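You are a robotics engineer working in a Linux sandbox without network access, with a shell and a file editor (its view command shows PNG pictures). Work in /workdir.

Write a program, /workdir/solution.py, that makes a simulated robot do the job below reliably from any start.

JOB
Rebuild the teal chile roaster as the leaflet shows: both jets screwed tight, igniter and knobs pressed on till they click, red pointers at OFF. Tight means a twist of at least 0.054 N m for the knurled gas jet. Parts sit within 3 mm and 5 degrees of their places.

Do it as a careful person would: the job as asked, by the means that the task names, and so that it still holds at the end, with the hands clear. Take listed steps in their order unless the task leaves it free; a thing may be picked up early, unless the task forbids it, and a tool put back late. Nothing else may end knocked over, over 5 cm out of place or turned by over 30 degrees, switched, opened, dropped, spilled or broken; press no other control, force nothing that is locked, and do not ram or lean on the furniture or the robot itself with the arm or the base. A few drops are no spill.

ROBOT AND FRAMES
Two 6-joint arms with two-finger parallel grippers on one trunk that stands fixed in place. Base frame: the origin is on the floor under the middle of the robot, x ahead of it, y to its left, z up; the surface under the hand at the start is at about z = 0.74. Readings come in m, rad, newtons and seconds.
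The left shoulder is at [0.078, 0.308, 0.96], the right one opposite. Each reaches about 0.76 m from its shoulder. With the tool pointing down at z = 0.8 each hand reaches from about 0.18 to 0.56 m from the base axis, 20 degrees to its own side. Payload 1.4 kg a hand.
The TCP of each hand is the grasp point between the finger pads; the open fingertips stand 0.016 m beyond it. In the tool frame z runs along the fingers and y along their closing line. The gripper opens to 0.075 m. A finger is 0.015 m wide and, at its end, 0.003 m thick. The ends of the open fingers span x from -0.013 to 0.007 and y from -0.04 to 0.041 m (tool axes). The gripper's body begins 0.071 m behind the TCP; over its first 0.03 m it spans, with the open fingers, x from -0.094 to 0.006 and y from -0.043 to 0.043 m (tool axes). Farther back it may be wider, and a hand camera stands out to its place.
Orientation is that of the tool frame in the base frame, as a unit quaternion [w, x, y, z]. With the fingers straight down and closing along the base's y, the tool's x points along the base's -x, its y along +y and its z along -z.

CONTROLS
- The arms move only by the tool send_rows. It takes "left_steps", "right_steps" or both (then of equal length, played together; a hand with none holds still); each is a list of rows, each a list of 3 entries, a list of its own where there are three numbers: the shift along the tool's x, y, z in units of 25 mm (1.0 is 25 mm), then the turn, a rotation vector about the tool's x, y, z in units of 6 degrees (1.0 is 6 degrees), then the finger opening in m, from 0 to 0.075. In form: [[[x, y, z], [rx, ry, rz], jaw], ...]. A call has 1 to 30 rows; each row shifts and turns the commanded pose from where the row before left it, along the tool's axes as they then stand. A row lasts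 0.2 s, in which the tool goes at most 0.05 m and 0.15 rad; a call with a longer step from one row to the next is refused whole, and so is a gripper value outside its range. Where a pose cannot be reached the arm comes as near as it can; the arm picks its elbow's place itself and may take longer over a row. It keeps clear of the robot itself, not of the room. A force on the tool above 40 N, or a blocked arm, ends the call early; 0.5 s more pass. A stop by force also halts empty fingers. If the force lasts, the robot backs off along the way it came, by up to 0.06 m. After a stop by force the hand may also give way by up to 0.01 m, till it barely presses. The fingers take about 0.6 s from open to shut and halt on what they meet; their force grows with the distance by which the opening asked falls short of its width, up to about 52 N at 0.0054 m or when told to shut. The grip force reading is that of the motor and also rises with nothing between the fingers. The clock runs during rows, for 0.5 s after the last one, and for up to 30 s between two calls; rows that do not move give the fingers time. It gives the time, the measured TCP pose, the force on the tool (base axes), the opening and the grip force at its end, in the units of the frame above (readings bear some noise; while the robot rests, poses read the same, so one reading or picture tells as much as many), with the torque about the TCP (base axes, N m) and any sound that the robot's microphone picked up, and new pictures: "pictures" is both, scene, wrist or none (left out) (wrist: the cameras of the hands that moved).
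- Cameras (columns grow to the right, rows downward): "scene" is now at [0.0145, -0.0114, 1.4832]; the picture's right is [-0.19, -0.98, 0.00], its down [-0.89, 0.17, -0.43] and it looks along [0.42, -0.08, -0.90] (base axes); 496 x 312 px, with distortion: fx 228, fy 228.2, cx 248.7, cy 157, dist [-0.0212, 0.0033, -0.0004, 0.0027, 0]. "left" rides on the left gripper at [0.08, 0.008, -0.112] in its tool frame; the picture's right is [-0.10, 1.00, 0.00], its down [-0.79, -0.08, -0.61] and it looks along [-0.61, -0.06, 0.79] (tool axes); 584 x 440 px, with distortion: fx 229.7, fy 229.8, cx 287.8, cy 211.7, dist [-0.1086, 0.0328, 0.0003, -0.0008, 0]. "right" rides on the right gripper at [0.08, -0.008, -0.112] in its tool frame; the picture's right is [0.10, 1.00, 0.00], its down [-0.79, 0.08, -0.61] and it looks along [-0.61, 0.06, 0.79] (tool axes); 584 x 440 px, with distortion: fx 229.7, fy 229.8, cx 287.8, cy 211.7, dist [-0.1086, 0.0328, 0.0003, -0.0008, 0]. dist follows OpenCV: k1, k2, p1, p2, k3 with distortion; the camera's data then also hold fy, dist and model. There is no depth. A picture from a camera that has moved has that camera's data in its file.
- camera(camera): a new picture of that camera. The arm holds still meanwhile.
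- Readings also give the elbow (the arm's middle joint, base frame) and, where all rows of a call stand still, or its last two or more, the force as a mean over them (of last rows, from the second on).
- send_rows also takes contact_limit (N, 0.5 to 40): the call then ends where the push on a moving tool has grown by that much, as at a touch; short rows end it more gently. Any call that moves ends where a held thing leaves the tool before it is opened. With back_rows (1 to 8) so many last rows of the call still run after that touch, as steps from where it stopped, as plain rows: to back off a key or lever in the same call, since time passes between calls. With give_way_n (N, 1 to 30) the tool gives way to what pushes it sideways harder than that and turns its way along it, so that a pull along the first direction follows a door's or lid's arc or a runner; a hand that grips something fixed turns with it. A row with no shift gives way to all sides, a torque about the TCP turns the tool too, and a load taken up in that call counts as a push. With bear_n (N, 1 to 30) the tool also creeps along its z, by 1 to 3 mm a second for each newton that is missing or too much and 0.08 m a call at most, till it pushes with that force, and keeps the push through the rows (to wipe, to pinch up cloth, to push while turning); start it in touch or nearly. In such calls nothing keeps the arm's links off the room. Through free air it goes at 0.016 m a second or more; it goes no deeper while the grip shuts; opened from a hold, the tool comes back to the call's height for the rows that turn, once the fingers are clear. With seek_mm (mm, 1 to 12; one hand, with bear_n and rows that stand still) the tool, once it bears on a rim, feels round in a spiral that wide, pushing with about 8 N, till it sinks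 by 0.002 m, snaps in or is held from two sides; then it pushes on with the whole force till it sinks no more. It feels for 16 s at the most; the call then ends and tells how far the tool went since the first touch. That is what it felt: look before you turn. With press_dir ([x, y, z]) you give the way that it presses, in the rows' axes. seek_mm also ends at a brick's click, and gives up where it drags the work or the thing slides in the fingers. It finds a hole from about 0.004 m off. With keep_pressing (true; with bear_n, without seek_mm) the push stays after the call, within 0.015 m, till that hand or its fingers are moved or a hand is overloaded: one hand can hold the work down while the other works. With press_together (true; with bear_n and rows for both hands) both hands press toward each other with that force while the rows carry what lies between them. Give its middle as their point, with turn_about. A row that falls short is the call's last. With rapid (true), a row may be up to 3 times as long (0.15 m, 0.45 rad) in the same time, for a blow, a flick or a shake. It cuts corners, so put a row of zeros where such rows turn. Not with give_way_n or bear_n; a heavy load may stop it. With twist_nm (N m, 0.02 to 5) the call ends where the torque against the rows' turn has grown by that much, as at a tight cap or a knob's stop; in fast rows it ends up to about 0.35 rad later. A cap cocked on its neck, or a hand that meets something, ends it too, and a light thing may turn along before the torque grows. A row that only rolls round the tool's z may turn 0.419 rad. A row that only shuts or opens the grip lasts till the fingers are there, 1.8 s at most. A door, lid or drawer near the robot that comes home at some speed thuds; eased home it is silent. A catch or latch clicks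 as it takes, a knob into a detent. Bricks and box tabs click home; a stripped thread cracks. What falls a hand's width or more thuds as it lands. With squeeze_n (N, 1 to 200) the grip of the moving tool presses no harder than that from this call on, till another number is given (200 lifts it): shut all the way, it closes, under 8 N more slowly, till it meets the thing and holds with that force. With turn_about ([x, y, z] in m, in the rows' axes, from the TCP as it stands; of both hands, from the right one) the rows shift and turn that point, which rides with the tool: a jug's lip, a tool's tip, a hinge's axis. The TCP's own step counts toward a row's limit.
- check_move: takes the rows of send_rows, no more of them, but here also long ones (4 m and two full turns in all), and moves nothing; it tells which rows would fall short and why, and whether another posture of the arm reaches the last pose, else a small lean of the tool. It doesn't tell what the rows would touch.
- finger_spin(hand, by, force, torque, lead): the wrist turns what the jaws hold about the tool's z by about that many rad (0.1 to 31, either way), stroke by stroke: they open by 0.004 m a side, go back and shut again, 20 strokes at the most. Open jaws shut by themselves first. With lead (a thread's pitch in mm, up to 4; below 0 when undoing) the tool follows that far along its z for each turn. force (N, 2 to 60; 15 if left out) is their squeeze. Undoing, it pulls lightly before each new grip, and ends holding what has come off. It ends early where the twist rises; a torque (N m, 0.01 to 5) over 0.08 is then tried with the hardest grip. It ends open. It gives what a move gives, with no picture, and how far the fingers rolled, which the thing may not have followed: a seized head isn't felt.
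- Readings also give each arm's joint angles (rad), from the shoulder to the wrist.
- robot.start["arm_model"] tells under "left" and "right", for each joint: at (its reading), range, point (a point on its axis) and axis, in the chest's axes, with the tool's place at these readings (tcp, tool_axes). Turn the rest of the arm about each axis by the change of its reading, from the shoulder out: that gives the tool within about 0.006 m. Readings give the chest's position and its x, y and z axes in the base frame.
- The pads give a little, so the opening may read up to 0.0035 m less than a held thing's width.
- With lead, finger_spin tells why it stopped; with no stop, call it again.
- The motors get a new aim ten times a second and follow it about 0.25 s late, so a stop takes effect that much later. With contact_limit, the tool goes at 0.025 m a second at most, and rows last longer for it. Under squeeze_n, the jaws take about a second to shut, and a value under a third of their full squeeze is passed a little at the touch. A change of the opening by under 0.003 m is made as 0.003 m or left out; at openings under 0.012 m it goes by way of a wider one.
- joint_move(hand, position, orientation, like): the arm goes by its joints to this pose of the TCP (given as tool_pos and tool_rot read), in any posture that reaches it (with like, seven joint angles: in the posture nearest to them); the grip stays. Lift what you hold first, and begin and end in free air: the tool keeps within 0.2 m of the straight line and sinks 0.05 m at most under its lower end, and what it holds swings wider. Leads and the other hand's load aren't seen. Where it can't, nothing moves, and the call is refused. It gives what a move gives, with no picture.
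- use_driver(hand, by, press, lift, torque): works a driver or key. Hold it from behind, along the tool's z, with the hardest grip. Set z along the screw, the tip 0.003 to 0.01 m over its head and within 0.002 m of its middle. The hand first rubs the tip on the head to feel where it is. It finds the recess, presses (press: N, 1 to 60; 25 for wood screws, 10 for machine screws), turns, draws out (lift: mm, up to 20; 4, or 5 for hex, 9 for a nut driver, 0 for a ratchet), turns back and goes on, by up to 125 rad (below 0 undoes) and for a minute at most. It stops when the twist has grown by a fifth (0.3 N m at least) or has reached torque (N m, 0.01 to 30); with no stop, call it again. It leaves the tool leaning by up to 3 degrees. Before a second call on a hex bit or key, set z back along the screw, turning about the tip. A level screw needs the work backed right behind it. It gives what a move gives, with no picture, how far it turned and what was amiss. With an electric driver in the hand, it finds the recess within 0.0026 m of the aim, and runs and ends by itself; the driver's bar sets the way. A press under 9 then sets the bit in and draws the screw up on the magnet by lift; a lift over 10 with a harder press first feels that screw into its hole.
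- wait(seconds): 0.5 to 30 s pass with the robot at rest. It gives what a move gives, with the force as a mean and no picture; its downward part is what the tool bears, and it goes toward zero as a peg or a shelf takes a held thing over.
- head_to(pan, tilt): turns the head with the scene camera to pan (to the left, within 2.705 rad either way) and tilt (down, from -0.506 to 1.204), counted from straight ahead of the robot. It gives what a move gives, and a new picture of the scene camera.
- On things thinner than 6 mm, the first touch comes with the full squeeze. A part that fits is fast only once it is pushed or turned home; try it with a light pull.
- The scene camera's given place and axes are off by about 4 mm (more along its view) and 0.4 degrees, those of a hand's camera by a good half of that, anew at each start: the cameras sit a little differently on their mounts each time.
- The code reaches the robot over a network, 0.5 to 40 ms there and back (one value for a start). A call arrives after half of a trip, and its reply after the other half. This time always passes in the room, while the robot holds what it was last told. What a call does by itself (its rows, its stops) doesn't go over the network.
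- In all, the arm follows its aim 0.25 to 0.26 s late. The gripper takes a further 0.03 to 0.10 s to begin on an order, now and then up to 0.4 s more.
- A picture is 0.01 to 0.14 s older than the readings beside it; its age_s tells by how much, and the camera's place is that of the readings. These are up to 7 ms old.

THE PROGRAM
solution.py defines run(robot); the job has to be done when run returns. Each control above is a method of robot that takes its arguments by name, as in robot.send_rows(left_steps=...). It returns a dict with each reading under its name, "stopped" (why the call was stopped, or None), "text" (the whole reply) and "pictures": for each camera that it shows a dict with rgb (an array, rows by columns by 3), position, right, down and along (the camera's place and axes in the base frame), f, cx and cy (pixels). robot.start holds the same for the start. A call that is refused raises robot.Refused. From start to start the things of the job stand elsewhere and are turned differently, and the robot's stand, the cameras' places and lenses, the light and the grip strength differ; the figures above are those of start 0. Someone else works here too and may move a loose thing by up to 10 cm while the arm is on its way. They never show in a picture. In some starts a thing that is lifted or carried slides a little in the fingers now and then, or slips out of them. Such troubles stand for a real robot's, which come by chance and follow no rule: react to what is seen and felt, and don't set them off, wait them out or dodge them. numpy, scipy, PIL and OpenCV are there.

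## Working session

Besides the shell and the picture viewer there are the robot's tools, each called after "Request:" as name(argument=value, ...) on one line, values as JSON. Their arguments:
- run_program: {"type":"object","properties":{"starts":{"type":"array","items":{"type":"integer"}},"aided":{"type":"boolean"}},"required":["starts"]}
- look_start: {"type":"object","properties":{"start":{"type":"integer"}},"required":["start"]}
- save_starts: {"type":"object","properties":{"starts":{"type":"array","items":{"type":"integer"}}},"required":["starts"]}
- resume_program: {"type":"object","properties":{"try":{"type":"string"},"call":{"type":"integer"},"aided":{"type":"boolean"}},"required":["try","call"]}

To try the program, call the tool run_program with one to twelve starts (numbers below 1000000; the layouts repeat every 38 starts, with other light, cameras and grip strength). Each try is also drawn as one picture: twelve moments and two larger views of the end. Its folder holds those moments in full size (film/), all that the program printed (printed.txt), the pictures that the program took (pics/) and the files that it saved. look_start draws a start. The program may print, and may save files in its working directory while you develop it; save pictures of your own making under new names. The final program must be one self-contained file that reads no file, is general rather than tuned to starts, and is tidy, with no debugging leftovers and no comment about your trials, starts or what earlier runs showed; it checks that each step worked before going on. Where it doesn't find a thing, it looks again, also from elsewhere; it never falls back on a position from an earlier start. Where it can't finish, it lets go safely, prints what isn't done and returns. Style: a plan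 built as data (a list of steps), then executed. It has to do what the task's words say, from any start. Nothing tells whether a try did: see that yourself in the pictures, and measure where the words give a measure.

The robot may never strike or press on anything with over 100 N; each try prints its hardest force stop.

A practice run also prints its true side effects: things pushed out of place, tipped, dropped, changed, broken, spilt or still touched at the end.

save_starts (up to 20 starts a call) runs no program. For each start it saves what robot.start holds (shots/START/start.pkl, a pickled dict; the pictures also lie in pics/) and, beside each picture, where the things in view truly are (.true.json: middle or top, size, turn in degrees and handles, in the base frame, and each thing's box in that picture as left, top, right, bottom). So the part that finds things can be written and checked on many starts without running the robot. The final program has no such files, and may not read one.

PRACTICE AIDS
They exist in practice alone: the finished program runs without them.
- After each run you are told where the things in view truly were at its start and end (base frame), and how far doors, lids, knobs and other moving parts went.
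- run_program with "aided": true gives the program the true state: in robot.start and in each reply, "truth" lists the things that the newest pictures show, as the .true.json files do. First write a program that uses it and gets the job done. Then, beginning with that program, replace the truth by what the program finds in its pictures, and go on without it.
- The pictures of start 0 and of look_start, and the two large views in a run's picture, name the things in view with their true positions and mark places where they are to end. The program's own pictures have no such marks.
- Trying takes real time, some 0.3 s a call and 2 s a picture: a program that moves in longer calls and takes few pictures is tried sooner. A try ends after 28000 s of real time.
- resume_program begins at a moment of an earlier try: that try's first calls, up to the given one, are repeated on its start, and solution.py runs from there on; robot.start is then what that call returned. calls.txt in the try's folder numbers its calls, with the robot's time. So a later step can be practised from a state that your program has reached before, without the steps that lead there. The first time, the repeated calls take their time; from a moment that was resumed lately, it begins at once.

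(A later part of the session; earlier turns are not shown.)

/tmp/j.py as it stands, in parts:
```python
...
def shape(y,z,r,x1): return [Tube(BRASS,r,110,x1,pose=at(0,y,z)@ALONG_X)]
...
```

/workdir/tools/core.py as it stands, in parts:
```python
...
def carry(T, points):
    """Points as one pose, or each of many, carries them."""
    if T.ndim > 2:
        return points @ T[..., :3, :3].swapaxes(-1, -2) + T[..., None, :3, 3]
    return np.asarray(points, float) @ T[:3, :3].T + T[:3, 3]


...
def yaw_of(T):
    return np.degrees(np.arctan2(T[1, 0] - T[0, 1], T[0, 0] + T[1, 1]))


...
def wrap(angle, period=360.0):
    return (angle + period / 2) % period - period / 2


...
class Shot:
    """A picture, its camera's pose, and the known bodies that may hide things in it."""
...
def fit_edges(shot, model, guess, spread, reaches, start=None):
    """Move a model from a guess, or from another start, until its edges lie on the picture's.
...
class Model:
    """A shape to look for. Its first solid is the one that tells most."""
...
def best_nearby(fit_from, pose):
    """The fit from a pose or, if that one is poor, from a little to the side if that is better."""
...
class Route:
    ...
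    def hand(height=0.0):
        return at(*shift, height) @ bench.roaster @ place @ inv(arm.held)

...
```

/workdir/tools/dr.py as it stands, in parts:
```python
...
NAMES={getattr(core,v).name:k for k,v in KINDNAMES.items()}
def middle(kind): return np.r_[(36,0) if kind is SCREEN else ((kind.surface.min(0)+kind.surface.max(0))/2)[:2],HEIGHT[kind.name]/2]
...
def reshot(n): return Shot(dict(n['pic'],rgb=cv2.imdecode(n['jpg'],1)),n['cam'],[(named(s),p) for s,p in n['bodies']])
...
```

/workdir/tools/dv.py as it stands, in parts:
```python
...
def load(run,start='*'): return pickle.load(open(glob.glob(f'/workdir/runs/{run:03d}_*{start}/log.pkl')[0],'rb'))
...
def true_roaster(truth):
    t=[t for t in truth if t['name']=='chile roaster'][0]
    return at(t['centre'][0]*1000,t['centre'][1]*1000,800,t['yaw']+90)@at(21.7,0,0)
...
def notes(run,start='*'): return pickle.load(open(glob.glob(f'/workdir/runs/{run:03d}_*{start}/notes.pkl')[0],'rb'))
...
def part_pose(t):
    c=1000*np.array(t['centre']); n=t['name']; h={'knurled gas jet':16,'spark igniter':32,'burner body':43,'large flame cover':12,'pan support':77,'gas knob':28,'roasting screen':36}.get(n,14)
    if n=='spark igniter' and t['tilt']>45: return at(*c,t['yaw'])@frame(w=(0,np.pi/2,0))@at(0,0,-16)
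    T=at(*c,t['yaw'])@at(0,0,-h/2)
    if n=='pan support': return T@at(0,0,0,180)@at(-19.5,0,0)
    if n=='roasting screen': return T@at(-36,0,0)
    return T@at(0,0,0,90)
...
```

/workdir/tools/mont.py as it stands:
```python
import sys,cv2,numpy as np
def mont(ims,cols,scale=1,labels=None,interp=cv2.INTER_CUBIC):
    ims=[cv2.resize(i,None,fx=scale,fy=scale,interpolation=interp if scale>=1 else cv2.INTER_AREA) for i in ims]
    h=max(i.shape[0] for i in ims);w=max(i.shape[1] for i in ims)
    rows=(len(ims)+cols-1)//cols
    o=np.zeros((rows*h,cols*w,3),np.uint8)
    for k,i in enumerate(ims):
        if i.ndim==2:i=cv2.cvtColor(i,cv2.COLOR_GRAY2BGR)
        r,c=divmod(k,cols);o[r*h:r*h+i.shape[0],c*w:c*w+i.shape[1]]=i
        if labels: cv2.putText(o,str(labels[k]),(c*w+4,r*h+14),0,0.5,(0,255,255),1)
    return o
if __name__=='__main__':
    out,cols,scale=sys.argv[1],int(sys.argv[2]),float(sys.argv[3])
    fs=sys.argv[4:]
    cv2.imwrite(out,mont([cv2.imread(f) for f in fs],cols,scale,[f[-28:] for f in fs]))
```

```bash
cd /workdir; for s in 10 11 22 23 24 30 35 37 19 8; do echo "## $s"; awk '/===== seat_part lay the screen/{f=1} f' runs/052_start$s/log.txt | grep -E 'screen|confirm|verdict|TROUBLE|handle|poised|lowered' | grep -v stock | cut -c1-230 | tail -13; done
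```

```text
## 10
#941 t1678 ===== seat_part lay the screen on the supports real 2068 cpu 74
#944 t1685 again roasting screen (626.8 -262.8 741.8 | yaw -90.6 tilt 1.8) s0.74 n587 | err [4.  3.1 2.2] tilt 0 dyaw -0.6
#944 t1685 handle 0.85 (-2.5 -2.6 1.2 | 0.3 0.0 1.1)
#955 t1707 load roasting screen (367.2 -8.5 889.6 | yaw -93.8 tilt 0.8) s0.50 n597 (-1.3 1.4 3.9 | 1.8 1.4 1.5) | err [1.1 4.2 1.7] rel [1.9 1.8 1.7] true [  3.5 -33.1  88. ] tilt 0 dyaw -1.8
#960 t1716 load roasting screen (363.7 -8.0 889.3 | yaw -91.4 tilt 0.1) s0.83 n671 (2.9 0.5 -2.2 | -1.8 -0.7 -1.6) | err [-1.2  4.6  1.3] rel [-0.2  2.2  1.3] true [  3.5 -33.1  88. ] tilt 0 dyaw 0.6
#961 t1718 poised (0.1 -0.1 9.4 | -0.0 -0.2 0.0) [0. 0.] w61.4 bend 2.08
#965 t1727 lowered (-0.4 -0.1 0.2 | 0.1 0.1 -0.1) 0.00 w61.4 bend 2.11
#971 t1734 inspect roasting screen (360.0 -13.2 870.5 | yaw -92.3 tilt 0.4) s0.73 n663 | err [-1.3  4.6  0.7] rel [-0.4  2.   0.7] true [ -0.4 -38.3  70. ] tilt 0 dyaw -0.3
#974 t1738 inspect roasting screen (360.2 -13.0 870.8 | yaw -91.8 tilt 0.1) s0.66 n666 | err [-1.   4.7  0.8] rel [-0.1  2.2  0.8] true [ -0.4 -38.3  70. ] tilt 0 dyaw 0.2
#974 t1738 confirm [-0.3 -1.7  0.3] 0.07 -0.19
#974 t1738 verdict True False [-0.4 -3.9 -0.5] 0
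## 11
#1175 t2160 confirm [ 3.5 -0.1 -0.5] 0.28 -1.36
#1175 t2160 verdict False True [ 1.9 -2.1 -0.5] 0
#1175 t2160 TROUBLE the roasting screen does not sit right
#1178 t2166 again roasting screen (352.3 -13.0 870.8 | yaw -95.9 tilt 0.2) s0.70 n418 | err [-1.3  2.7  0.7] rel [1.  2.2 0.7] true [  1.9 -36.4  70. ] tilt 0 dyaw 0.1
#1178 t2166 handle 0.74 (-0.5 -1.9 0.4 | -0.1 -0.0 1.0)
#1187 t2182 load roasting screen (352.2 -11.5 889.5 | yaw -95.7 tilt 0.4) s0.64 n372 (-2.1 1.2 -1.6 | 0.0 0.6 1.4) | err [-1.1  3.3  2.5] rel [1.2 2.6 2.5] true [  1.8 -35.4  87. ] tilt 0 dyaw -0.7
#1192 t2194 load roasting screen (350.4 -9.5 890.6 | yaw -94.1 tilt 0.6) s0.68 n749 (1.9 1.9 -1.2 | -0.3 -0.9 -1.6) | err [-2.2  4.1  3.5] rel [0.1 3.4 3.5] true [  1.8 -34.4  87. ] tilt 0 dyaw 0.9
#1194 t2200 poised (-0.0 0.2 9.1 | 0.3 -0.1 0.3) [0. 0.] w61.6 bend 1.44
#1198 t2209 lowered (-0.0 0.7 2.8 | 0.4 -0.1 0.2) 0.00 w61.6 bend 1.46
#1204 t2216 inspect roasting screen (350.0 -13.2 870.3 | yaw -94.7 tilt 1.0) s0.68 n645 | err [-0.6  2.3 -0.1] rel [ 1.7  1.7 -0.1] true [ -0.1 -36.6  70. ] tilt 0 dyaw 0.3
#1207 t2220 inspect roasting screen (349.5 -13.1 870.5 | yaw -94.7 tilt 0.9) s0.72 n656 | err [-1.1  2.5  0.2] rel [1.2 2.  0.2] true [ -0.1 -36.6  70. ] tilt 0 dyaw 0.3
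#1207 t2220 confirm [ 1.3 -0.1  0. ] 0.93 -0.69
#1207 t2220 verdict True True [-0.1 -2.2 -0.5] 0
## 22
#957 t1719 ===== seat_part lay the screen on the supports real 2037 cpu 64
#960 t1727 again roasting screen (676.5 -310.8 739.6 | yaw -91.2 tilt 1.0) s0.73 n622 | err [ 3.5  5.  -0.1] tilt 0 dyaw -1.2
#960 t1727 handle 0.89 (-4.4 -2.7 1.6 | 0.1 0.8 1.7)
#970 t1747 load roasting screen (363.1 -56.8 882.9 | yaw -99.6 tilt 0.2) s0.43 n588 (-4.2 2.7 7.5 | 3.1 -0.1 2.3) | err [1.3 6.2 0.8] rel [3.5 4.1 0.8] true [  4.3 -36.5  82. ] tilt 1 dyaw -3.6
#975 t1756 load roasting screen (356.1 -57.6 882.9 | yaw -95.5 tilt 0.6) s0.79 n666 (4.4 -1.4 -5.3 | -3.2 -0.4 -2.7) | err [-3.3  5.2  0.8] rel [-0.6  2.9  0.8] true [  4.3 -36.5  82. ] tilt 1 dyaw 0.5
#979 t1765 poised (-0.0 -0.2 8.8 | -0.2 0.0 -0.1) [0. 0.] w61.5 bend 2.31
#983 t1774 lowered (0.4 0.3 0.9 | 0.1 -0.1 -0.0) 0.00 w61.5 bend 2.33
#989 t1781 inspect roasting screen (352.7 -58.5 871.1 | yaw -96.1 tilt 0.6) s0.67 n671 | err [-3.8  4.3  1. ] rel [-1.   1.9  1. ] true [  1.3 -36.8  70. ] tilt 0 dyaw -0.1
#992 t1786 inspect roasting screen (353.4 -58.6 870.0 | yaw -95.8 tilt 0.6) s0.71 n637 | err [-3.1  4.4  0.3] rel [-0.3  2.1  0.3] true [  1.3 -36.8  70. ] tilt 0 dyaw 0.2
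#992 t1786 confirm [ 1.1 -0.5 -0.5] 0.58 -0.20
#992 t1786 verdict True True [ 1.3 -2.4 -0.5] 0
## 23
#907 t1642 handle 0.95 (-3.1 -3.6 0.9 | 0.9 0.4 3.4)
#918 t1667 load roasting screen (318.8 -102.6 882.8 | yaw -1.2 tilt 1.0) s0.59 n591 (1.3 -0.3 10.5 | 3.6 -0.3 0.8) | err [-3.1  3.6  3.3] rel [ 1.3 -1.7  3.3] true [-32.8  -3.6  80. ] tilt 2 dyaw -3.2
#922 t1677 poised (-1.0 1.2 9.5 | -0.0 0.3 0.1) [0. 0.] w61.2 bend 1.18
#926 t1686 lowered (1.5 -3.2 3.1 | -0.7 -0.6 -0.0) 0.00 w61.2 bend 1.20
#932 t1698 again roasting screen (321.0 -109.0 876.7 | yaw 6.7 tilt 1.0) s0.77 n433 | err [-2.1  4.7  7.1] rel [ 0.2 -2.8  7.1] true [-33.7  -0.6  70. ] tilt 0 dyaw 0.7
#932 t1698 handle 0.87 (-0.6 -0.9 -1.8 | -0.0 0.0 -0.4)
#943 t1721 load roasting screen (319.0 -108.7 889.8 | yaw 93.7 tilt 0.5) s0.75 n370 (-1.6 -1.0 -0.7 | 0.6 -0.5 -1.4) | err [-4.4 -0.3  5.6] rel [2.6 1.6 5.6] true [  1.  -37.8  84. ] tilt 1 dyaw 0.7
#947 t1730 poised (0.0 0.9 8.5 | -0.2 -0.0 -0.1) [0. 0.] w61.2 bend 0.94
#951 t1739 lowered (0.3 0.4 4.9 | 0.1 0.2 0.0) 0.00 w61.2 bend 0.95
#957 t1746 inspect roasting screen (322.1 -111.3 871.3 | yaw 91.7 tilt 0.7) s0.71 n642 | err [-1.6  0.   1.4] rel [0.  1.4 1.4] true [ -0.9 -34.7  70. ] tilt 0 dyaw -0.3
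#960 t1752 inspect roasting screen (323.0 -111.2 871.3 | yaw 91.8 tilt 1.3) s0.67 n664 | err [-0.7  0.3  1.1] rel [-0.8  1.3  1.1] true [ -0.9 -34.7  70. ] tilt 0 dyaw -0.2
#960 t1752 confirm [-1.   1.   0.8] 1.28 -0.45
#960 t1752 verdict True True [-0.9 -0.4 -0.5] 0
## 24
#1353 t2516 confirm [ 1.1 -2.8  0.5] 0.29 3.57
#1353 t2516 verdict False False [ 3.  -4.  -0.5] 0
#1353 t2516 TROUBLE the roasting screen does not sit right
#1356 t2523 again roasting screen (361.4 -110.4 871.6 | yaw -91.2 tilt 0.6) s0.64 n557 | err [-0.1  1.2  1.7] rel [0.7 1.4 1.7] true [  3.  -38.4  70. ] tilt 0 dyaw -1.2
#1356 t2523 handle 0.69 (-0.3 -1.4 0.7 | 0.3 -0.6 0.9)
#1364 t2537 load roasting screen (362.1 -106.5 889.7 | yaw -95.7 tilt 1.4) s0.62 n406 (-1.8 0.4 -1.2 | 0.2 1.6 1.6) | err [0.2 0.2 4.7] rel [1.1 0.3 4.7] true [  0.7 -33.5  85. ] tilt 0 dyaw -1.7
#1369 t2549 load roasting screen (362.2 -102.6 887.8 | yaw -94.2 tilt 0.8) s0.75 n728 (0.2 3.9 1.9 | 0.7 -1.5 -1.5) | err [0.7 4.3 3.2] rel [1.3 4.5 3.2] true [  0.7 -33.5  85. ] tilt 0 dyaw -0.2
#1373 t2558 poised (0.4 0.1 8.0 | -0.0 0.0 0.1) [0. 0.] w61.4 bend 1.56
#1377 t2567 lowered (1.3 0.8 2.7 | 0.4 -0.4 0.1) 0.00 w61.4 bend 1.59
#1383 t2574 inspect roasting screen (360.0 -108.5 871.6 | yaw -96.8 tilt 0.7) s0.71 n627 | err [-2.   2.2  1.2] rel [-1.4  2.1  1.2] true [ -0.  -37.6  70. ] tilt 0 dyaw -2.8
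#1386 t2580 inspect roasting screen (360.3 -109.0 871.3 | yaw -94.7 tilt 0.8) s0.76 n610 | err [-0.4  2.   1.7] rel [0.2 2.  1.7] true [ -0.  -37.6  70. ] tilt 0 dyaw -0.7
#1386 t2580 confirm [ 0.4 -1.5  0.8] 0.76 -0.57
#1386 t2580 verdict True True [-0.  -3.2 -0.5] 0
## 30
#921 t1647 confirm [ 2.6 -0.4  0.3] 0.11 -0.11
#921 t1647 verdict False True [ 2.2 -1.3 -0.5] 0
#921 t1647 TROUBLE the roasting screen does not sit right
#924 t1652 again roasting screen (361.4 -6.7 872.0 | yaw -96.5 tilt 0.2) s0.71 n535 | err [1.6 3.1 2. ] rel [0.7 1.  2. ] true [  2.2 -35.7  70. ] tilt 0 dyaw -0.5
#924 t1652 handle 0.86 (-0.4 -1.5 0.3 | 0.1 -0.0 0.7)
#934 t1669 load roasting screen (360.5 -5.3 887.5 | yaw -97.4 tilt 0.7) s0.74 n405 (-1.5 1.0 -0.2 | 0.4 0.6 1.6) | err [1.3 2.6 3.7] rel [0.6 0.4 3.7] true [  1.  -33.8  84. ] tilt 0 dyaw -0.4
#939 t1682 load roasting screen (360.0 -2.8 887.8 | yaw -96.3 tilt 0.4) s0.76 n716 (0.7 2.5 -0.2 | -0.6 -0.4 -1.1) | err [0.3 4.9 3.6] rel [-0.6  2.7  3.6] true [  2.  -33.7  84. ] tilt 0 dyaw 0.7
#941 t1687 poised (0.1 0.3 9.5 | 0.0 -0.1 0.4) [0. 0.] w61.4 bend 1.42
#945 t1696 lowered (0.3 2.2 3.0 | 0.7 -0.2 0.1) 0.00 w61.4 bend 1.45
#951 t1702 inspect roasting screen (358.4 -6.2 871.3 | yaw -96.6 tilt 0.4) s0.79 n660 | err [0.5 3.7 1.5] rel [-0.4  1.5  1.5] true [  0.2 -35.9  70. ] tilt 0 dyaw -0.6
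#954 t1706 inspect roasting screen (358.7 -6.4 871.4 | yaw -96.2 tilt 0.5) s0.76 n661 | err [1.1 3.4 1.3] rel [0.3 1.3 1.3] true [  0.2 -35.9  70. ] tilt 0 dyaw -0.2
#954 t1706 confirm [ 0.5 -0.1  0.9] 0.51 -0.35
#954 t1706 verdict True True [ 0.2 -1.5 -0.5] 0
## 35
#964 t1747 confirm [ 1.9 -1.4 -0.9] 0.58 -0.73
#964 t1747 verdict False False [ 1.  -3.1 -0.5] 0
#964 t1747 TROUBLE the roasting screen does not sit right
#967 t1752 again roasting screen (357.2 -64.4 872.1 | yaw -98.4 tilt 0.6) s0.58 n482 | err [1.4 1.6 2.3] rel [0.5 1.3 2.3] true [  1.  -37.5  70. ] tilt 0 dyaw -0.4
#967 t1752 handle 0.77 (-0.8 -0.5 1.3 | 0.5 -0.5 0.9)
#975 t1767 load roasting screen (357.8 -61.7 888.1 | yaw -98.7 tilt 1.3) s0.67 n409 (-2.8 0.9 0.9 | 0.7 1.0 1.7) | err [1.  1.4 4.4] rel [0.3 0.9 4.4] true [  1.7 -34.4  84. ] tilt 0 dyaw -1.7
#980 t1780 load roasting screen (357.1 -58.8 887.2 | yaw -97.5 tilt 0.9) s0.72 n746 (1.0 2.8 1.0 | -0.1 -0.4 -1.2) | err [0.9 4.2 3.4] rel [-0.1  3.7  3.4] true [  1.7 -34.4  84. ] tilt 0 dyaw -0.5
#984 t1789 poised (0.9 -0.3 9.0 | 0.0 0.1 -0.3) [0. 0.] w61.5 bend 1.49
#988 t1798 lowered (1.2 2.5 3.3 | 0.7 -0.4 0.0) 0.00 w61.5 bend 1.52
#994 t1804 inspect roasting screen (355.4 -62.5 870.4 | yaw -96.3 tilt 0.3) s0.73 n653 | err [0.7 2.3 0.4] rel [-0.2  1.8  0.4] true [  0.9 -36.5  70. ] tilt 0 dyaw 0.7
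#997 t1810 inspect roasting screen (356.1 -62.6 870.0 | yaw -96.8 tilt 0.7) s0.64 n648 | err [1.  2.5 0.5] rel [0.1 2.  0.5] true [  0.9 -36.5  70. ] tilt 0 dyaw 0.2
#997 t1810 confirm [ 0.9 -0.4 -0.5] 0.69 0.14
#997 t1810 verdict True True [ 0.9 -2.1 -0.5] 0
## 37
#906 t1604 ===== seat_part lay the screen on the supports real 1869 cpu 57
#909 t1611 again roasting screen (621.3 -251.9 738.7 | yaw -91.0 tilt 0.6) s0.81 n562 | err [-3.3  1.9 -1. ] tilt 0 dyaw -1.0
#909 t1611 handle 0.94 (0.3 -0.6 -0.2 | 0.1 0.0 1.1)
#920 t1633 load roasting screen (355.9 4.8 887.9 | yaw -82.3 tilt 1.3) s0.62 n599 (4.2 -0.7 -2.7 | -1.9 1.2 -1.1) | err [-7.2 -0.4  2.5] rel [-5.3 -0.7  2.5] true [  4.8 -35.   85. ] tilt 0 dyaw 1.7
#925 t1641 load roasting screen (361.5 8.8 885.1 | yaw -89.4 tilt 0.6) s0.73 n699 (-3.3 3.4 5.7 | 4.3 -1.0 5.7) | err [-6.2  3.2 -0.2] rel [-3.7  2.8 -0.2] true [  4.8 -35.   85. ] tilt 0 dyaw -5.4
#928 t1648 poised (-0.2 -0.3 8.6 | 0.0 0.0 0.0) [0. 0.] w61.5 bend 1.86
#932 t1657 lowered (-0.4 0.8 0.2 | 0.1 0.0 0.1) 0.00 w61.5 bend 1.89
#938 t1664 inspect roasting screen (357.4 6.6 871.6 | yaw -84.3 tilt 1.1) s0.77 n636 | err [-4.9  2.5  1.6] rel [-2.6  2.   1.6] true [  2.7 -35.7  70. ] tilt 0 dyaw -5.3
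#941 t1668 inspect roasting screen (357.7 6.8 870.9 | yaw -85.9 tilt 0.7) s0.66 n658 | err [-5.6  2.5  0.9] rel [-3.4  2.4  0.9] true [  2.7 -35.7  70. ] tilt 0 dyaw -6.9
#941 t1668 confirm [0.1 1.  0.4] 0.75 -1.63
#941 t1668 verdict True True [ 2.7 -1.4 -0.5] 0
## 19
#934 t1698 ===== seat_part lay the screen on the supports real 1980 cpu 58
#937 t1706 again roasting screen (669.3 -214.7 740.2 | yaw -92.3 tilt 0.3) s0.73 n593 | err [-4.1  1.   0.4] tilt 0 dyaw -2.3
#937 t1706 handle 0.90 (-0.7 -1.3 0.2 | -0.2 0.0 1.6)
#945 t1722 load roasting screen (361.0 66.2 886.8 | yaw -85.2 tilt 0.6) s0.53 n617 (-1.9 1.4 4.2 | 1.6 0.6 1.5) | err [-2.9  3.   2.8] rel [0.5 2.2 2.8] true [  7.5 -32.8  84. ] tilt 0 dyaw -3.2
#950 t1729 load roasting screen (358.6 67.0 885.6 | yaw -82.5 tilt 0.4) s0.78 n669 (2.5 1.1 -0.8 | -1.8 -1.0 -2.0) | err [-4.   4.   1.7] rel [-0.   3.5  1.7] true [  7.5 -32.8  84. ] tilt 0 dyaw -0.5
#954 t1738 poised (-0.2 -0.1 7.7 | -0.1 -0.1 0.2) [0. 0.] w61.4 bend 1.90
#958 t1747 lowered (1.7 0.6 0.6 | 0.0 -0.1 -0.2) 0.00 w61.4 bend 1.91
#964 t1754 inspect roasting screen (353.0 60.5 870.8 | yaw -83.1 tilt 0.4) s0.79 n630 | err [-4.8  2.5  1. ] rel [-1.   2.1  1. ] true [  1.9 -37.2  70. ] tilt 0 dyaw -1.1
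#967 t1758 inspect roasting screen (353.3 60.6 870.2 | yaw -83.2 tilt 0.9) s0.70 n650 | err [-4.7  2.7  0.8] rel [-1.   2.3  0.8] true [  1.9 -37.2  70. ] tilt 0 dyaw -1.2
#967 t1758 confirm [ 1.2 -0.8 -0.3] 0.92 -0.30
#967 t1758 verdict True False [ 1.9 -2.8 -0.5] 0
## 8
#1075 t1957 ===== seat_part lay the screen on the supports real 2249 cpu 63
#1078 t1965 again roasting screen (675.2 -216.8 738.2 | yaw -94.1 tilt 1.5) s0.66 n570 | err [ 0.7 -0.6 -1. ] tilt 0 dyaw -4.1
#1078 t1965 handle 0.90 (1.8 -2.1 -0.6 | 1.1 0.4 3.6)
#1084 t1980 TROUBLE the right arm stopped: stopped in row 17 (right hand): the held thing left the tool; the commanded pose is now the measured one
#1143 t2093 TROUBLE no roasting screen is to be found
#1198 t2193 TROUBLE no roasting screen is to be found
#1254 t2293 TROUBLE no roasting screen is to be found
#1299 t2378 TROUBLE GIVEN UP Overtime()
```

```bash
cd /workdir/tools; cat > t_rim.py <<'E'
import sys; sys.path.insert(0,'/workdir/tools')
from dr import *
RIM=Model("rim",SCREEN.shape[:2])
Shot.others=lambda self,shape:[b for b in self.bodies if b[0][0] is not shape[0]]
for d in sorted(glob.glob('/workdir/runs/05[02]_start*'))+sorted(glob.glob('/workdir/runs/051_start*')):
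    try: ns=pickle.load(open(d+'/notes.pkl','rb'))
    except Exception: continue
    for n in ns:
        if n['tag']!='load roasting screen': continue
        hands=[p for s,p in n['bodies'] if isinstance(s,int)]
        if len(hands)<2: continue
        shot=reshot(n); hand=hands[1]; prior=[p for s,p in n['bodies'] if s=='roasting screen'][0]; held=inv(hand)@prior
        t=[t for t in n['truth'] if t['name']==NAMES[SCREEN.name]][0]; R=true_roaster(n['truth'])
        def err(pose):
            p=inv(n['roaster'])@pose; tl=carry(inv(R),1000*np.array(t['centre']))
            return '%s %5.1f'%((carry(p,middle(SCREEN))-tl)[:2],wrap(yaw_of(p)-yaw_of(inv(R)@part_pose(t)),180))
        def fit(model,slides,turns,reaches):
            lever=np.eye(6); lever[:3,3:]=np.cross(np.eye(3),(held-PADS)[:3,3]).T
            lever=np.kron(np.eye(2),hand[:3,:3])@lever*np.r_[slides,np.radians(turns)]
            return best_nearby(lambda start:fit_edges(shot,model,prior,lever@lever.T,reaches,start),prior)
        a=fit(RIM,(3,3,3),(3,3,2),(12,9,6,4,3,2,2)); b=fit(RIM,(1.5,1.5,2),(3,3,3),(12,9,6,4,3,2,2))
        print(d[-11:],n['n'],'prior',err(prior),'| old',err(n['pose']),'| rim %.2f'%a.score,err(a.pose),'| %.2f'%b.score,err(b.pose))
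E
python t_rim.py
```

```text
052_start10 960 prior [2.1 0.2]  -2.2 | old [-0.2  0.5]   0.2 | rim 0.80 [-1.1  0.8]  -0.9 | 0.83 [-0.6  0.4]  -0.7
052_start11 1152 prior [ 1.7 -1.2]  -1.4 | old [-0.1  1.8]   0.7 | rim 0.66 [-1.   1.8]  -0.5 | 0.67 [-0.8  1.7]  -0.2
052_start11 1192 prior [ 1.3 -0. ]  -0.7 | old [0.1 1.8]   0.9 | rim 0.63 [-0.7  1.7]  -0.0 | 0.63 [-0.5  1.7]   0.2
052_start19 950 prior [0.9 0.7]  -3.3 | old [-0.   1.8]  -0.6 | rim 0.76 [-1.2  1.9]  -2.4 | 0.77 [-1.   1.9]  -2.2
052_start22 975 prior [3.8 2.8]  -4.0 | old [-0.6  1.3]   0.1 | rim 0.78 [-1.7  1.3]  -1.7 | 0.78 [-1.5  1.3]  -1.3
052_start24 1330 prior [3.6 1.6]  -3.9 | old [-2.3  2.4]  -3.2 | rim 0.73 [0.1 2.7]  -2.5 | 0.73 [0.6 2.7]  -2.0
052_start24 1369 prior [ 1.  -1.3]  -1.5 | old [1.3 2.8]  -0.0 | rim 0.75 [0.4 2.8]  -1.3 | 0.75 [0.4 2.8]  -1.3
052_start27 1141 prior [ 0.5 -3.1]  -0.1 | old [-1.1  1. ]   0.3 | rim 0.77 [-1.  1.]   0.4 | 0.77 [-1.   0.9]   0.5
052_start27 1179 prior [ 0.3 -1.1]  -1.4 | old [-0.4  1.1]  -0.0 | rim 0.72 [-0.5  1.2]  -1.1 | 0.71 [-0.4  1.2]  -1.1
052_start30 898 prior [-1.1 -1.1]  -0.8 | old [-1.5  0.7]  -0.5 | rim 0.83 [-1.7  0.8]  -0.7 | 0.83 [-1.6  0.7]  -0.7
052_start30 939 prior [-0.4 -1.3]  -0.6 | old [-0.6  1.1]   0.5 | rim 0.77 [-1.1  1. ]  -0.4 | 0.77 [-1.1  1. ]  -0.3
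052_start32 1128 prior [-2.5 -1.8]  -0.9 | old [-0.9  0.8]  -0.7 | rim 0.75 [-1.6  0.8]  -1.2 | 0.75 [-1.6  0.8]  -1.2
052_start35 943 prior [-2.5 -0.4]   0.7 | old [-0.2  1. ]   0.7 | rim 0.72 [-0.7  1. ]  -0.0 | 0.72 [-0.7  1. ]  -0.0
052_start35 980 prior [ 0.2 -0.7]  -1.7 | old [-0.2  2.1]  -0.5 | rim 0.71 [-0.7  2. ]  -1.4 | 0.71 [-0.7  2. ]  -1.3
052_start37 925 prior [-5.  -2.3]   1.9 | old [-3.8  1.2]  -5.2 | rim 0.73 [-0.4  1.1]   0.0 | 0.74 [-0.6  1.1]  -0.3
```

```bash
cd /workdir; ls -t tools | head -50; cat tools/h_drop.py 2>/dev/null | head -60; ls runs/052_start8 runs/052_start8/pics | tail -20
```

```text
t_rim.py
t_study5.py
study_res.pkl
t_study4.py
t_study6.py
t_study3.py
t_study2.py
studies.pkl
t_study.py
dr.py
__pycache__
core.py
oor.py
h_full.py
t_scr.py
drops.py
hist.py
lg.py
t_watch.py
pm.py
t_slide.py
raw.py
t_plan.py
ev.py
t_load.py
t_yaw.py
t_insp.py
dims.py
dv.py
tv.py
nv.py
fake.py
ed.py
t_det.py
t_over.py
set32.pkl
mkset.py
sw33_6.pkl
sweep.py
sw33_1.pkl
hier.py
b32_6.pkl
b32_1.pkl
bundle2.py
b32_7.pkl
b32_17.pkl
b32_12.pkl
b32_11.pkl
b32_4.pkl
b32_9.pkl
928_right.json
928_right.png
932_left.json
932_left.png
950_right.json
950_right.png
953_right.json
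953_right.png
956_right.json
956_right.png
965_right.json
965_right.png
969_left.json
969_left.png
986_right.json
986_right.png
989_right.json
989_right.png
993_right.json
993_right.png
```

```bash
cd /workdir; cat tools/drops.py; cat tools/ed.py; cat tools/lg.py; ls runs/052_start8/pics | sort -n | tail -34 | grep png; sed -n '/===== seat_part lay the screen/,$p' runs/052_start8/log.txt | cut -c1-200 | head -30
```

```text
import sys,glob,re,pickle
import numpy as np
NAMES={'jet':'knurled gas jet','igniter':'spark igniter','burner':'burner body','large flame ring':'large flame ring','large flame cover':'large flame cover','small flame ring':'small flame ring','small flame cover':'small flame cover','support':'pan support','knob':'gas knob','screen':'roasting screen'}
for run in map(int,sys.argv[1:]):
  for d in sorted(glob.glob(f'/workdir/runs/{run:03d}_start*')):
    try: T=open(d+'/log.txt').read().split('\n'); L=pickle.load(open(d+'/log.pkl','rb'))
    except Exception: continue
    cur=''; out=[]; npick=0
    for l in T:
        if '=====' in l: cur=l.split('=====')[1].split('real')[0]
        if ' gripped ' in l: npick+=1; g=int(l.split()[0][1:])
        if 'left the tool' in l and '**' in l:
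            n=int(l.split()[0][1:]); name=next((v for k,v in NAMES.items() if k in cur and (k!='jet' or 'burner' not in cur) and (k!='support' or 'screen' not in cur)),None)
            side='left' if 'left hand' in l else 'right'
            try: p=np.array(L[n-1][2][side+'_tool_pos'])*1000
            except Exception: continue
            before=[t for (_,_,r) in L[:n-1] for t in (r.get('truth') or []) if t['name']==name]
            res=None
            for (_,_,r) in L[n:n+40]:
                ts=[t for t in r.get('truth') or [] if t['name']==name and all(np.linalg.norm(np.subtract(t['centre'],b['centre']))>0.002 for b in before[-40:])]
                if ts: res=ts[0]; break
            out.append(f"#{n}(+{n-g}) {name} at {p.round().astype(int).tolist()} -> "+(f"{(np.array(res['centre'])*1000).round().astype(int).tolist()} t{res['tilt']}" if res else '?'))
    print(d.split('/')[-1],npick,'picks',*out,sep='\n    ' if out else ' ')
import glob
def sub(a,b,count=1):
    hits=[(f,open(f).read()) for f in sorted(glob.glob('/workdir/src/*.py'))]
    hits=[(f,s) for f,s in hits if a in s]
    n=sum(s.count(a) for f,s in hits)
    assert n==count,(n,a)
    for f,s in hits: open(f,'w').write(s.replace(a,b))
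import sys,glob,re
# lg.py run [start] [level] [from] [to]
run=int(sys.argv[1]); start=sys.argv[2] if len(sys.argv)>2 else '*'; level=int(sys.argv[3]) if len(sys.argv)>3 else 0
lo=int(sys.argv[4]) if len(sys.argv)>4 else 0; hi=int(sys.argv[5]) if len(sys.argv)>5 else 10**9
for f in sorted(glob.glob(f'/workdir/runs/{run:03d}_start{start}/log.txt')):
    print('#####',f.split('/')[-2]); L=open(f).read().split('\n'); row=''
    for i,l in enumerate(L):
        m=re.match(r'#(\d+) t(\d+) +(.*)',l)
        if not m:
            if l: print(l[:200])
            continue
        n,t,x=int(m[1]),m[2],m[3]
        if not lo<=n<=hi: continue
        if level>=1:
            if level==1 and (re.match(r'sight (stand|board)|stock|push|reached|station .* True',x) or (x.startswith('sight') and float(re.search(r's(\d\.\d+)',x)[1])>=0.5) or (x.startswith('screw') and 'screw' in L[i+1] and 'screw' in L[min(i+2,len(L)-1)] and 'screw' in L[min(i+3,len(L)-1)])): continue
            if level==1: x=re.sub(r'^((?:load|inspect|again) [a-z ]+?) \([^)]*\)',r'\1',x)
            print(f'#{n}',re.sub(r'  +',' ',x)[:190]); continue
        w=x.split()
        if x.startswith('====='):
            if w[1] in('screw','press'): row+=' '+w[1].upper(); continue
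            if row: print(row)
            row=f'#{n} t{t} '+(' '.join(w[-7:-4]) if w[1]=='seat_part' else w[1])+':'
        elif x.startswith('TROUBLE'): row+=f' !!#{n}[{x[8:70]}]'
        elif x.startswith('route'): row+=' %s%.0f'%(w[2][0].upper(),float(w[1]))
        elif x.startswith('station') and w[2]=='False': row+=' via'
        elif x.startswith('lowered'): row+=' d'+re.search(r'\) (\S+)',x)[1][:-1]
        elif x.startswith(('load','inspect')): row+=' '+x[0]+re.search(r' s\d?(\.\d+)',x)[1]
        elif x.startswith('verdict'): row+=(' T' if w[1]==w[2] else ' WRONG-'+w[1])+re.sub(r'\[ +','[',re.sub(r'  +',' ',x[x.index('['):]))
        elif x.startswith('confirm'): row+=' '+re.sub(r'\[ +','[',re.sub(r'  +',' ',x[8:]))
        elif x.startswith('screw') and not 'screw' in L[i+1].split()[2:3]: row+=' %.0f/%s'%(float(w[1]),w[2])
        elif x.startswith('push') and w[-1]=='1': row+=' '+w[1]+'N'
        elif 'out of reach' in x and x.startswith('**'):
            if 'OOR' not in row[-12:]: row+=f' #{n}OOR'
        elif 'arm was blocked' in x and x.startswith('**'): row+=f' #{n}BLK'
        elif x.startswith('**') and 'heard: snap' not in x or x.startswith('REFUSED'): row+=f' #{n}<{x[3:70]}>'
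        elif x.startswith('end'): row+=f' END t{t} '+x[4:]
    if row: print(row)
1313_right.png
1317_left.png
1321_right.png
1324_right.png
1327_right.png
1334_left.png
1337_left.png
1340_left.png
1343_left.png
1346_left.png
1350_right.png
1353_right.png
1357_left.png
1360_left.png
1363_left.png
1366_left.png
1370_right.png
#1075 t1957 ===== seat_part lay the screen on the supports real 2249 cpu 63
#1075 t1957 route 27.33 right (672.1 -223.9 740.0 | yaw -90.2 tilt 0.0) (674.5 -365.2 777.5 | yaw -0.2 tilt 50.0)
#1078 t1965 again roasting screen (675.2 -216.8 738.2 | yaw -94.1 tilt 1.5) s0.66 n570 | err [ 0.7 -0.6 -1. ] tilt 0 dyaw -4.1
#1078 t1965 handle 0.90 (1.8 -2.1 -0.6 | 1.1 0.4 3.6)
#1081 t1973 reached (0.3 0.0 -0.7 | 0.1 0.1 0.0)
#1082 t1974 gripped 61.30 61.40 (0.6 0.2 -0.3 | -0.0 -0.0 -0.0)
#1083 t1976 station 12.44 True (349.5 58.8 870.5 | yaw -83.0 tilt 0.0)
#1084 t1980    ** send_rows stopped in row 17 (right hand): the held thing left the tool; the commanded pose is now the measured one
#1084 t1980 TROUBLE the right arm stopped: stopped in row 17 (right hand): the held thing left the tool; the commanded pose is now the measured one
#1090 t1987 sight roaster s0.61 n72 (-1.9 -0.2 -1.0 | -0.3 0.2 -0.0) 3.32 | err (-1.0 -0.9 0.0 | 0.0 0.0 -0.0)
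#1090 t1987 sight stand s0.91 n115 (0.8 1.0 -0.8 | 0.1 -0.0 -0.1) 1.98 
#1094 t1998 sight roaster s0.59 n151 (-2.6 -0.6 -0.3 | -0.5 -0.2 -0.1) 8.92 | err (-1.2 -0.9 0.0 | 0.0 0.0 -0.0)
#1094 t1998 sight stand s0.97 n87 (0.3 0.5 1.2 | -0.2 -0.0 -0.3) 3.55 
#1097 t2003 sight roaster s0.73 n171 (-0.8 -0.7 0.6 | -0.5 -0.3 -0.2) 3.99 | err (-1.6 -0.9 0.0 | 0.0 0.0 -0.0)
#1102 t2014 sight stand s0.98 n212 (-1.1 2.6 1.4 | -0.4 0.2 -0.0) 11.18 
#1105 t2018 sight roaster s0.93 n108 (0.5 2.0 -4.0 | -0.5 0.4 0.0) 10.48 | err (-1.7 -0.9 0.0 | 0.0 0.0 -0.1)
#1105 t2018 sight stand s0.94 n92 (-0.6 -0.4 2.0 | -0.4 0.0 -0.2) 4.52 
#1109 t2026 sight roaster s0.65 n146 (-3.3 -0.8 -2.0 | 0.5 -0.0 -0.2) 13.12 | err (-1.6 -0.7 0.0 | 0.0 0.0 -0.1)
#1109 t2026 sight board s1.00 n180 (-0.2 0.3 0.2 | -0.1 -0.1 -0.1) 0.80 
#1115 t2035 sight roaster s0.82 n163 (1.0 -2.6 -0.4 | -0.1 -0.2 -0.1) 6.54 | err (-2.1 -0.9 0.0 | 0.0 0.0 -0.0)
#1119 t2048 sight stand s0.98 n133 (0.7 -0.0 1.1 | -0.1 0.1 -0.1) 1.34 
#1122 t2051 sight roaster s0.26 n69 (0.7 -0.9 -4.2 | -0.4 -0.3 0.0) 1.77 | err (-1.9 -1.2 0.0 | 0.0 0.0 -0.1)
#1122 t2051 sight stand s1.00 n269 (0.4 -3.0 -0.9 | -0.4 -0.7 -0.2) 7.54 
#1129 t2065 sight board s1.00 n181 (0.1 -0.2 0.4 | -0.1 -0.2 -0.2) 0.98 
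#1133 t2075 sight stand s0.99 n174 (0.6 -0.4 0.9 | -0.6 0.6 0.0) 7.05 
#1137 t2085 sight roaster s0.71 n117 (-1.7 0.1 -2.5 | 0.6 -0.2 -0.2) 5.53 | err (-1.9 -1.2 0.0 | 0.0 0.0 -0.0)
#1137 t2085 sight board s0.99 n383 (-1.8 2.2 -0.2 | 0.2 0.1 0.0) 5.28 
#1140 t2089 sight roaster s0.72 n131 (2.0 1.1 -4.1 | 0.7 0.1 0.1) 4.51 | err (-1.9 -1.3 0.0 | 0.0 0.0 -0.1)
#1140 t2089 sight board s0.83 n76 (-0.4 2.8 0.4 | 0.1 0.0 0.0) 5.26 
#1143 t2093 sight board s1.00 n319 (-0.8 0.7 -0.0 | 0.3 -0.3 -0.0) 2.25 
```

```bash
cd /workdir; python tools/drops.py 46 47 48 49 50 51 52 | grep -v 'picks$' | cut -c1-150; cd runs/052_start8/pics; python -c "
import sys; sys.path.insert(0,'/workdir/tools')
import cv2,glob
from mont import mont
fs=[f for f in sorted(glob.glob('*.png'),key=lambda f:int(f.split('_')[0])) if 1085<=int(f.split('_')[0])<=1110]
print(fs)
cv2.imwrite('/workdir/v/a.png',mont([cv2.imread(f) for f in fs[:6]],3,1,fs[:6]))"
```

```text
046_start19
    29
    #826(+2) pan support at [494, -315, 912] -> [533, -456, 744] t90
047_start27
    0
    #172(+-685) None at [371, -179, 849] -> ?
048_start0
    0
    #258(+-599) None at [352, -225, 792] -> ?
    #308(+-549) None at [346, -216, 889] -> ?
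048_start12
    0
    #89(+-768) None at [326, -455, 890] -> ?
048_start27
    0
    #82(+-775) None at [322, -271, 881] -> ?
049_start24
    3
    #54(+3) None at [412, -82, 827] -> ?
    #84(+2) None at [434, -82, 828] -> ?
049_start35
    25
    #702(+2) small flame cover at [388, 228, 890] -> [397, 116, 747] t180
    #1232(+28) roasting screen at [335, -178, 1005] -> [301, -62, 894] t4
050_start24
    3
    #64(+15) None at [447, -86, 824] -> ?
    #97(+1) None at [487, -82, 829] -> ?
050_start27
    7
    #231(+2) knurled gas jet at [349, 29, 870] -> ?
052_start22
    28
    #433(+1) burner body at [738, 179, 850] -> [732, 175, 793] t0
052_start23
    26
    #446(+2) burner body at [283, 352, 946] -> [272, 291, 761] t0
052_start27
    31
    #874(+2) pan support at [421, -266, 932] -> [476, -282, 766] t90
052_start8
    29
    #590(+1) burner body at [730, 268, 847] -> [726, 265, 767] t0
    #1084(+2) roasting screen at [390, -79, 958] -> [373, 43, 890] t3
['1096_left.png', '1107_left.png']
```

View /workdir/v/a.png

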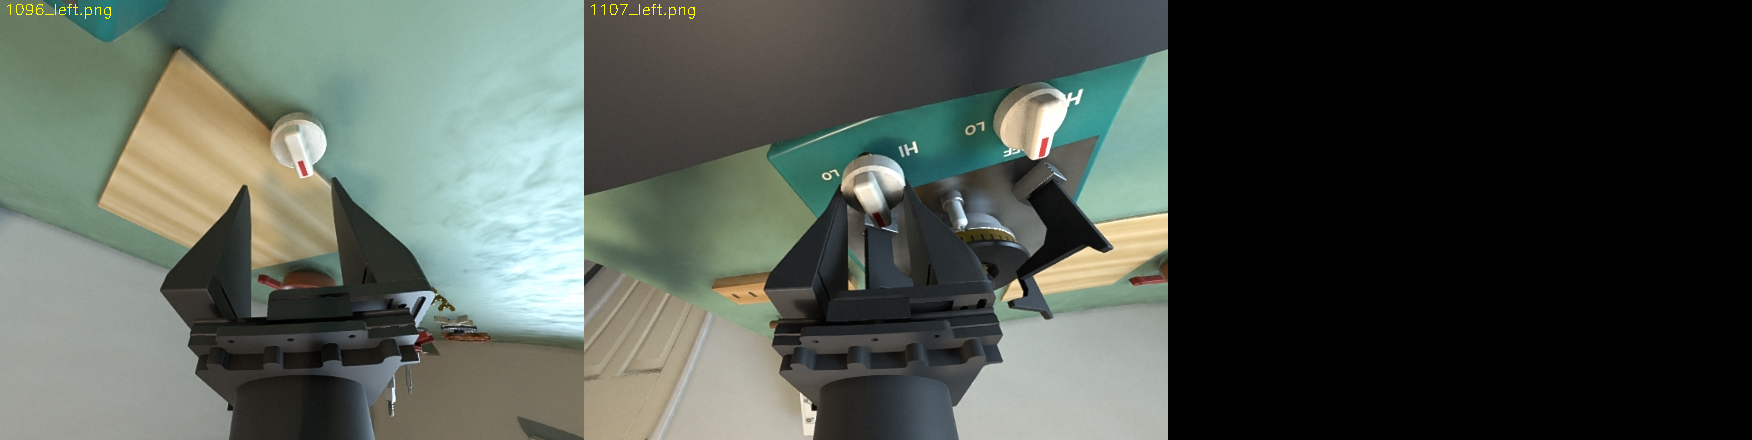

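```bash
cd /workdir/runs/052_start8/pics; python -c "
import sys; sys.path.insert(0,'/workdir/tools')
import cv2,glob
from mont import mont
fs=[f for f in sorted(glob.glob('*.png'),key=lambda f:int(f.split('_')[0])) if 1152<=int(f.split('_')[0])<=1190]
print(fs)
cv2.imwrite('/workdir/v/a.png',mont([cv2.imread(f) for f in fs[:6]],3,1,fs[:6]))"; grep -n '^11[56]' ../calls.txt | cut -c1-120 | head -12
```

```text
['1161_right.png', '1165_left.png', '1168_left.png', '1173_right.png', '1176_right.png', '1180_left.png', '1183_left.png', '1186_left.png', '1190_right.png']
115:115 184.1 s send_rows
116:116 184.9 s joint_move
1150:1150 2105.1 s send_rows
1151:1151 2105.1 s camera
1152:1152 2108.0 s send_rows
1153:1153 2108.8 s send_rows
1154:1154 2108.8 s camera
1155:1155 2113.1 s send_rows
1156:1156 2113.8 s send_rows
1157:1157 2113.9 s camera
1158:1158 2118.5 s send_rows
1159:1159 2119.2 s send_rows
```

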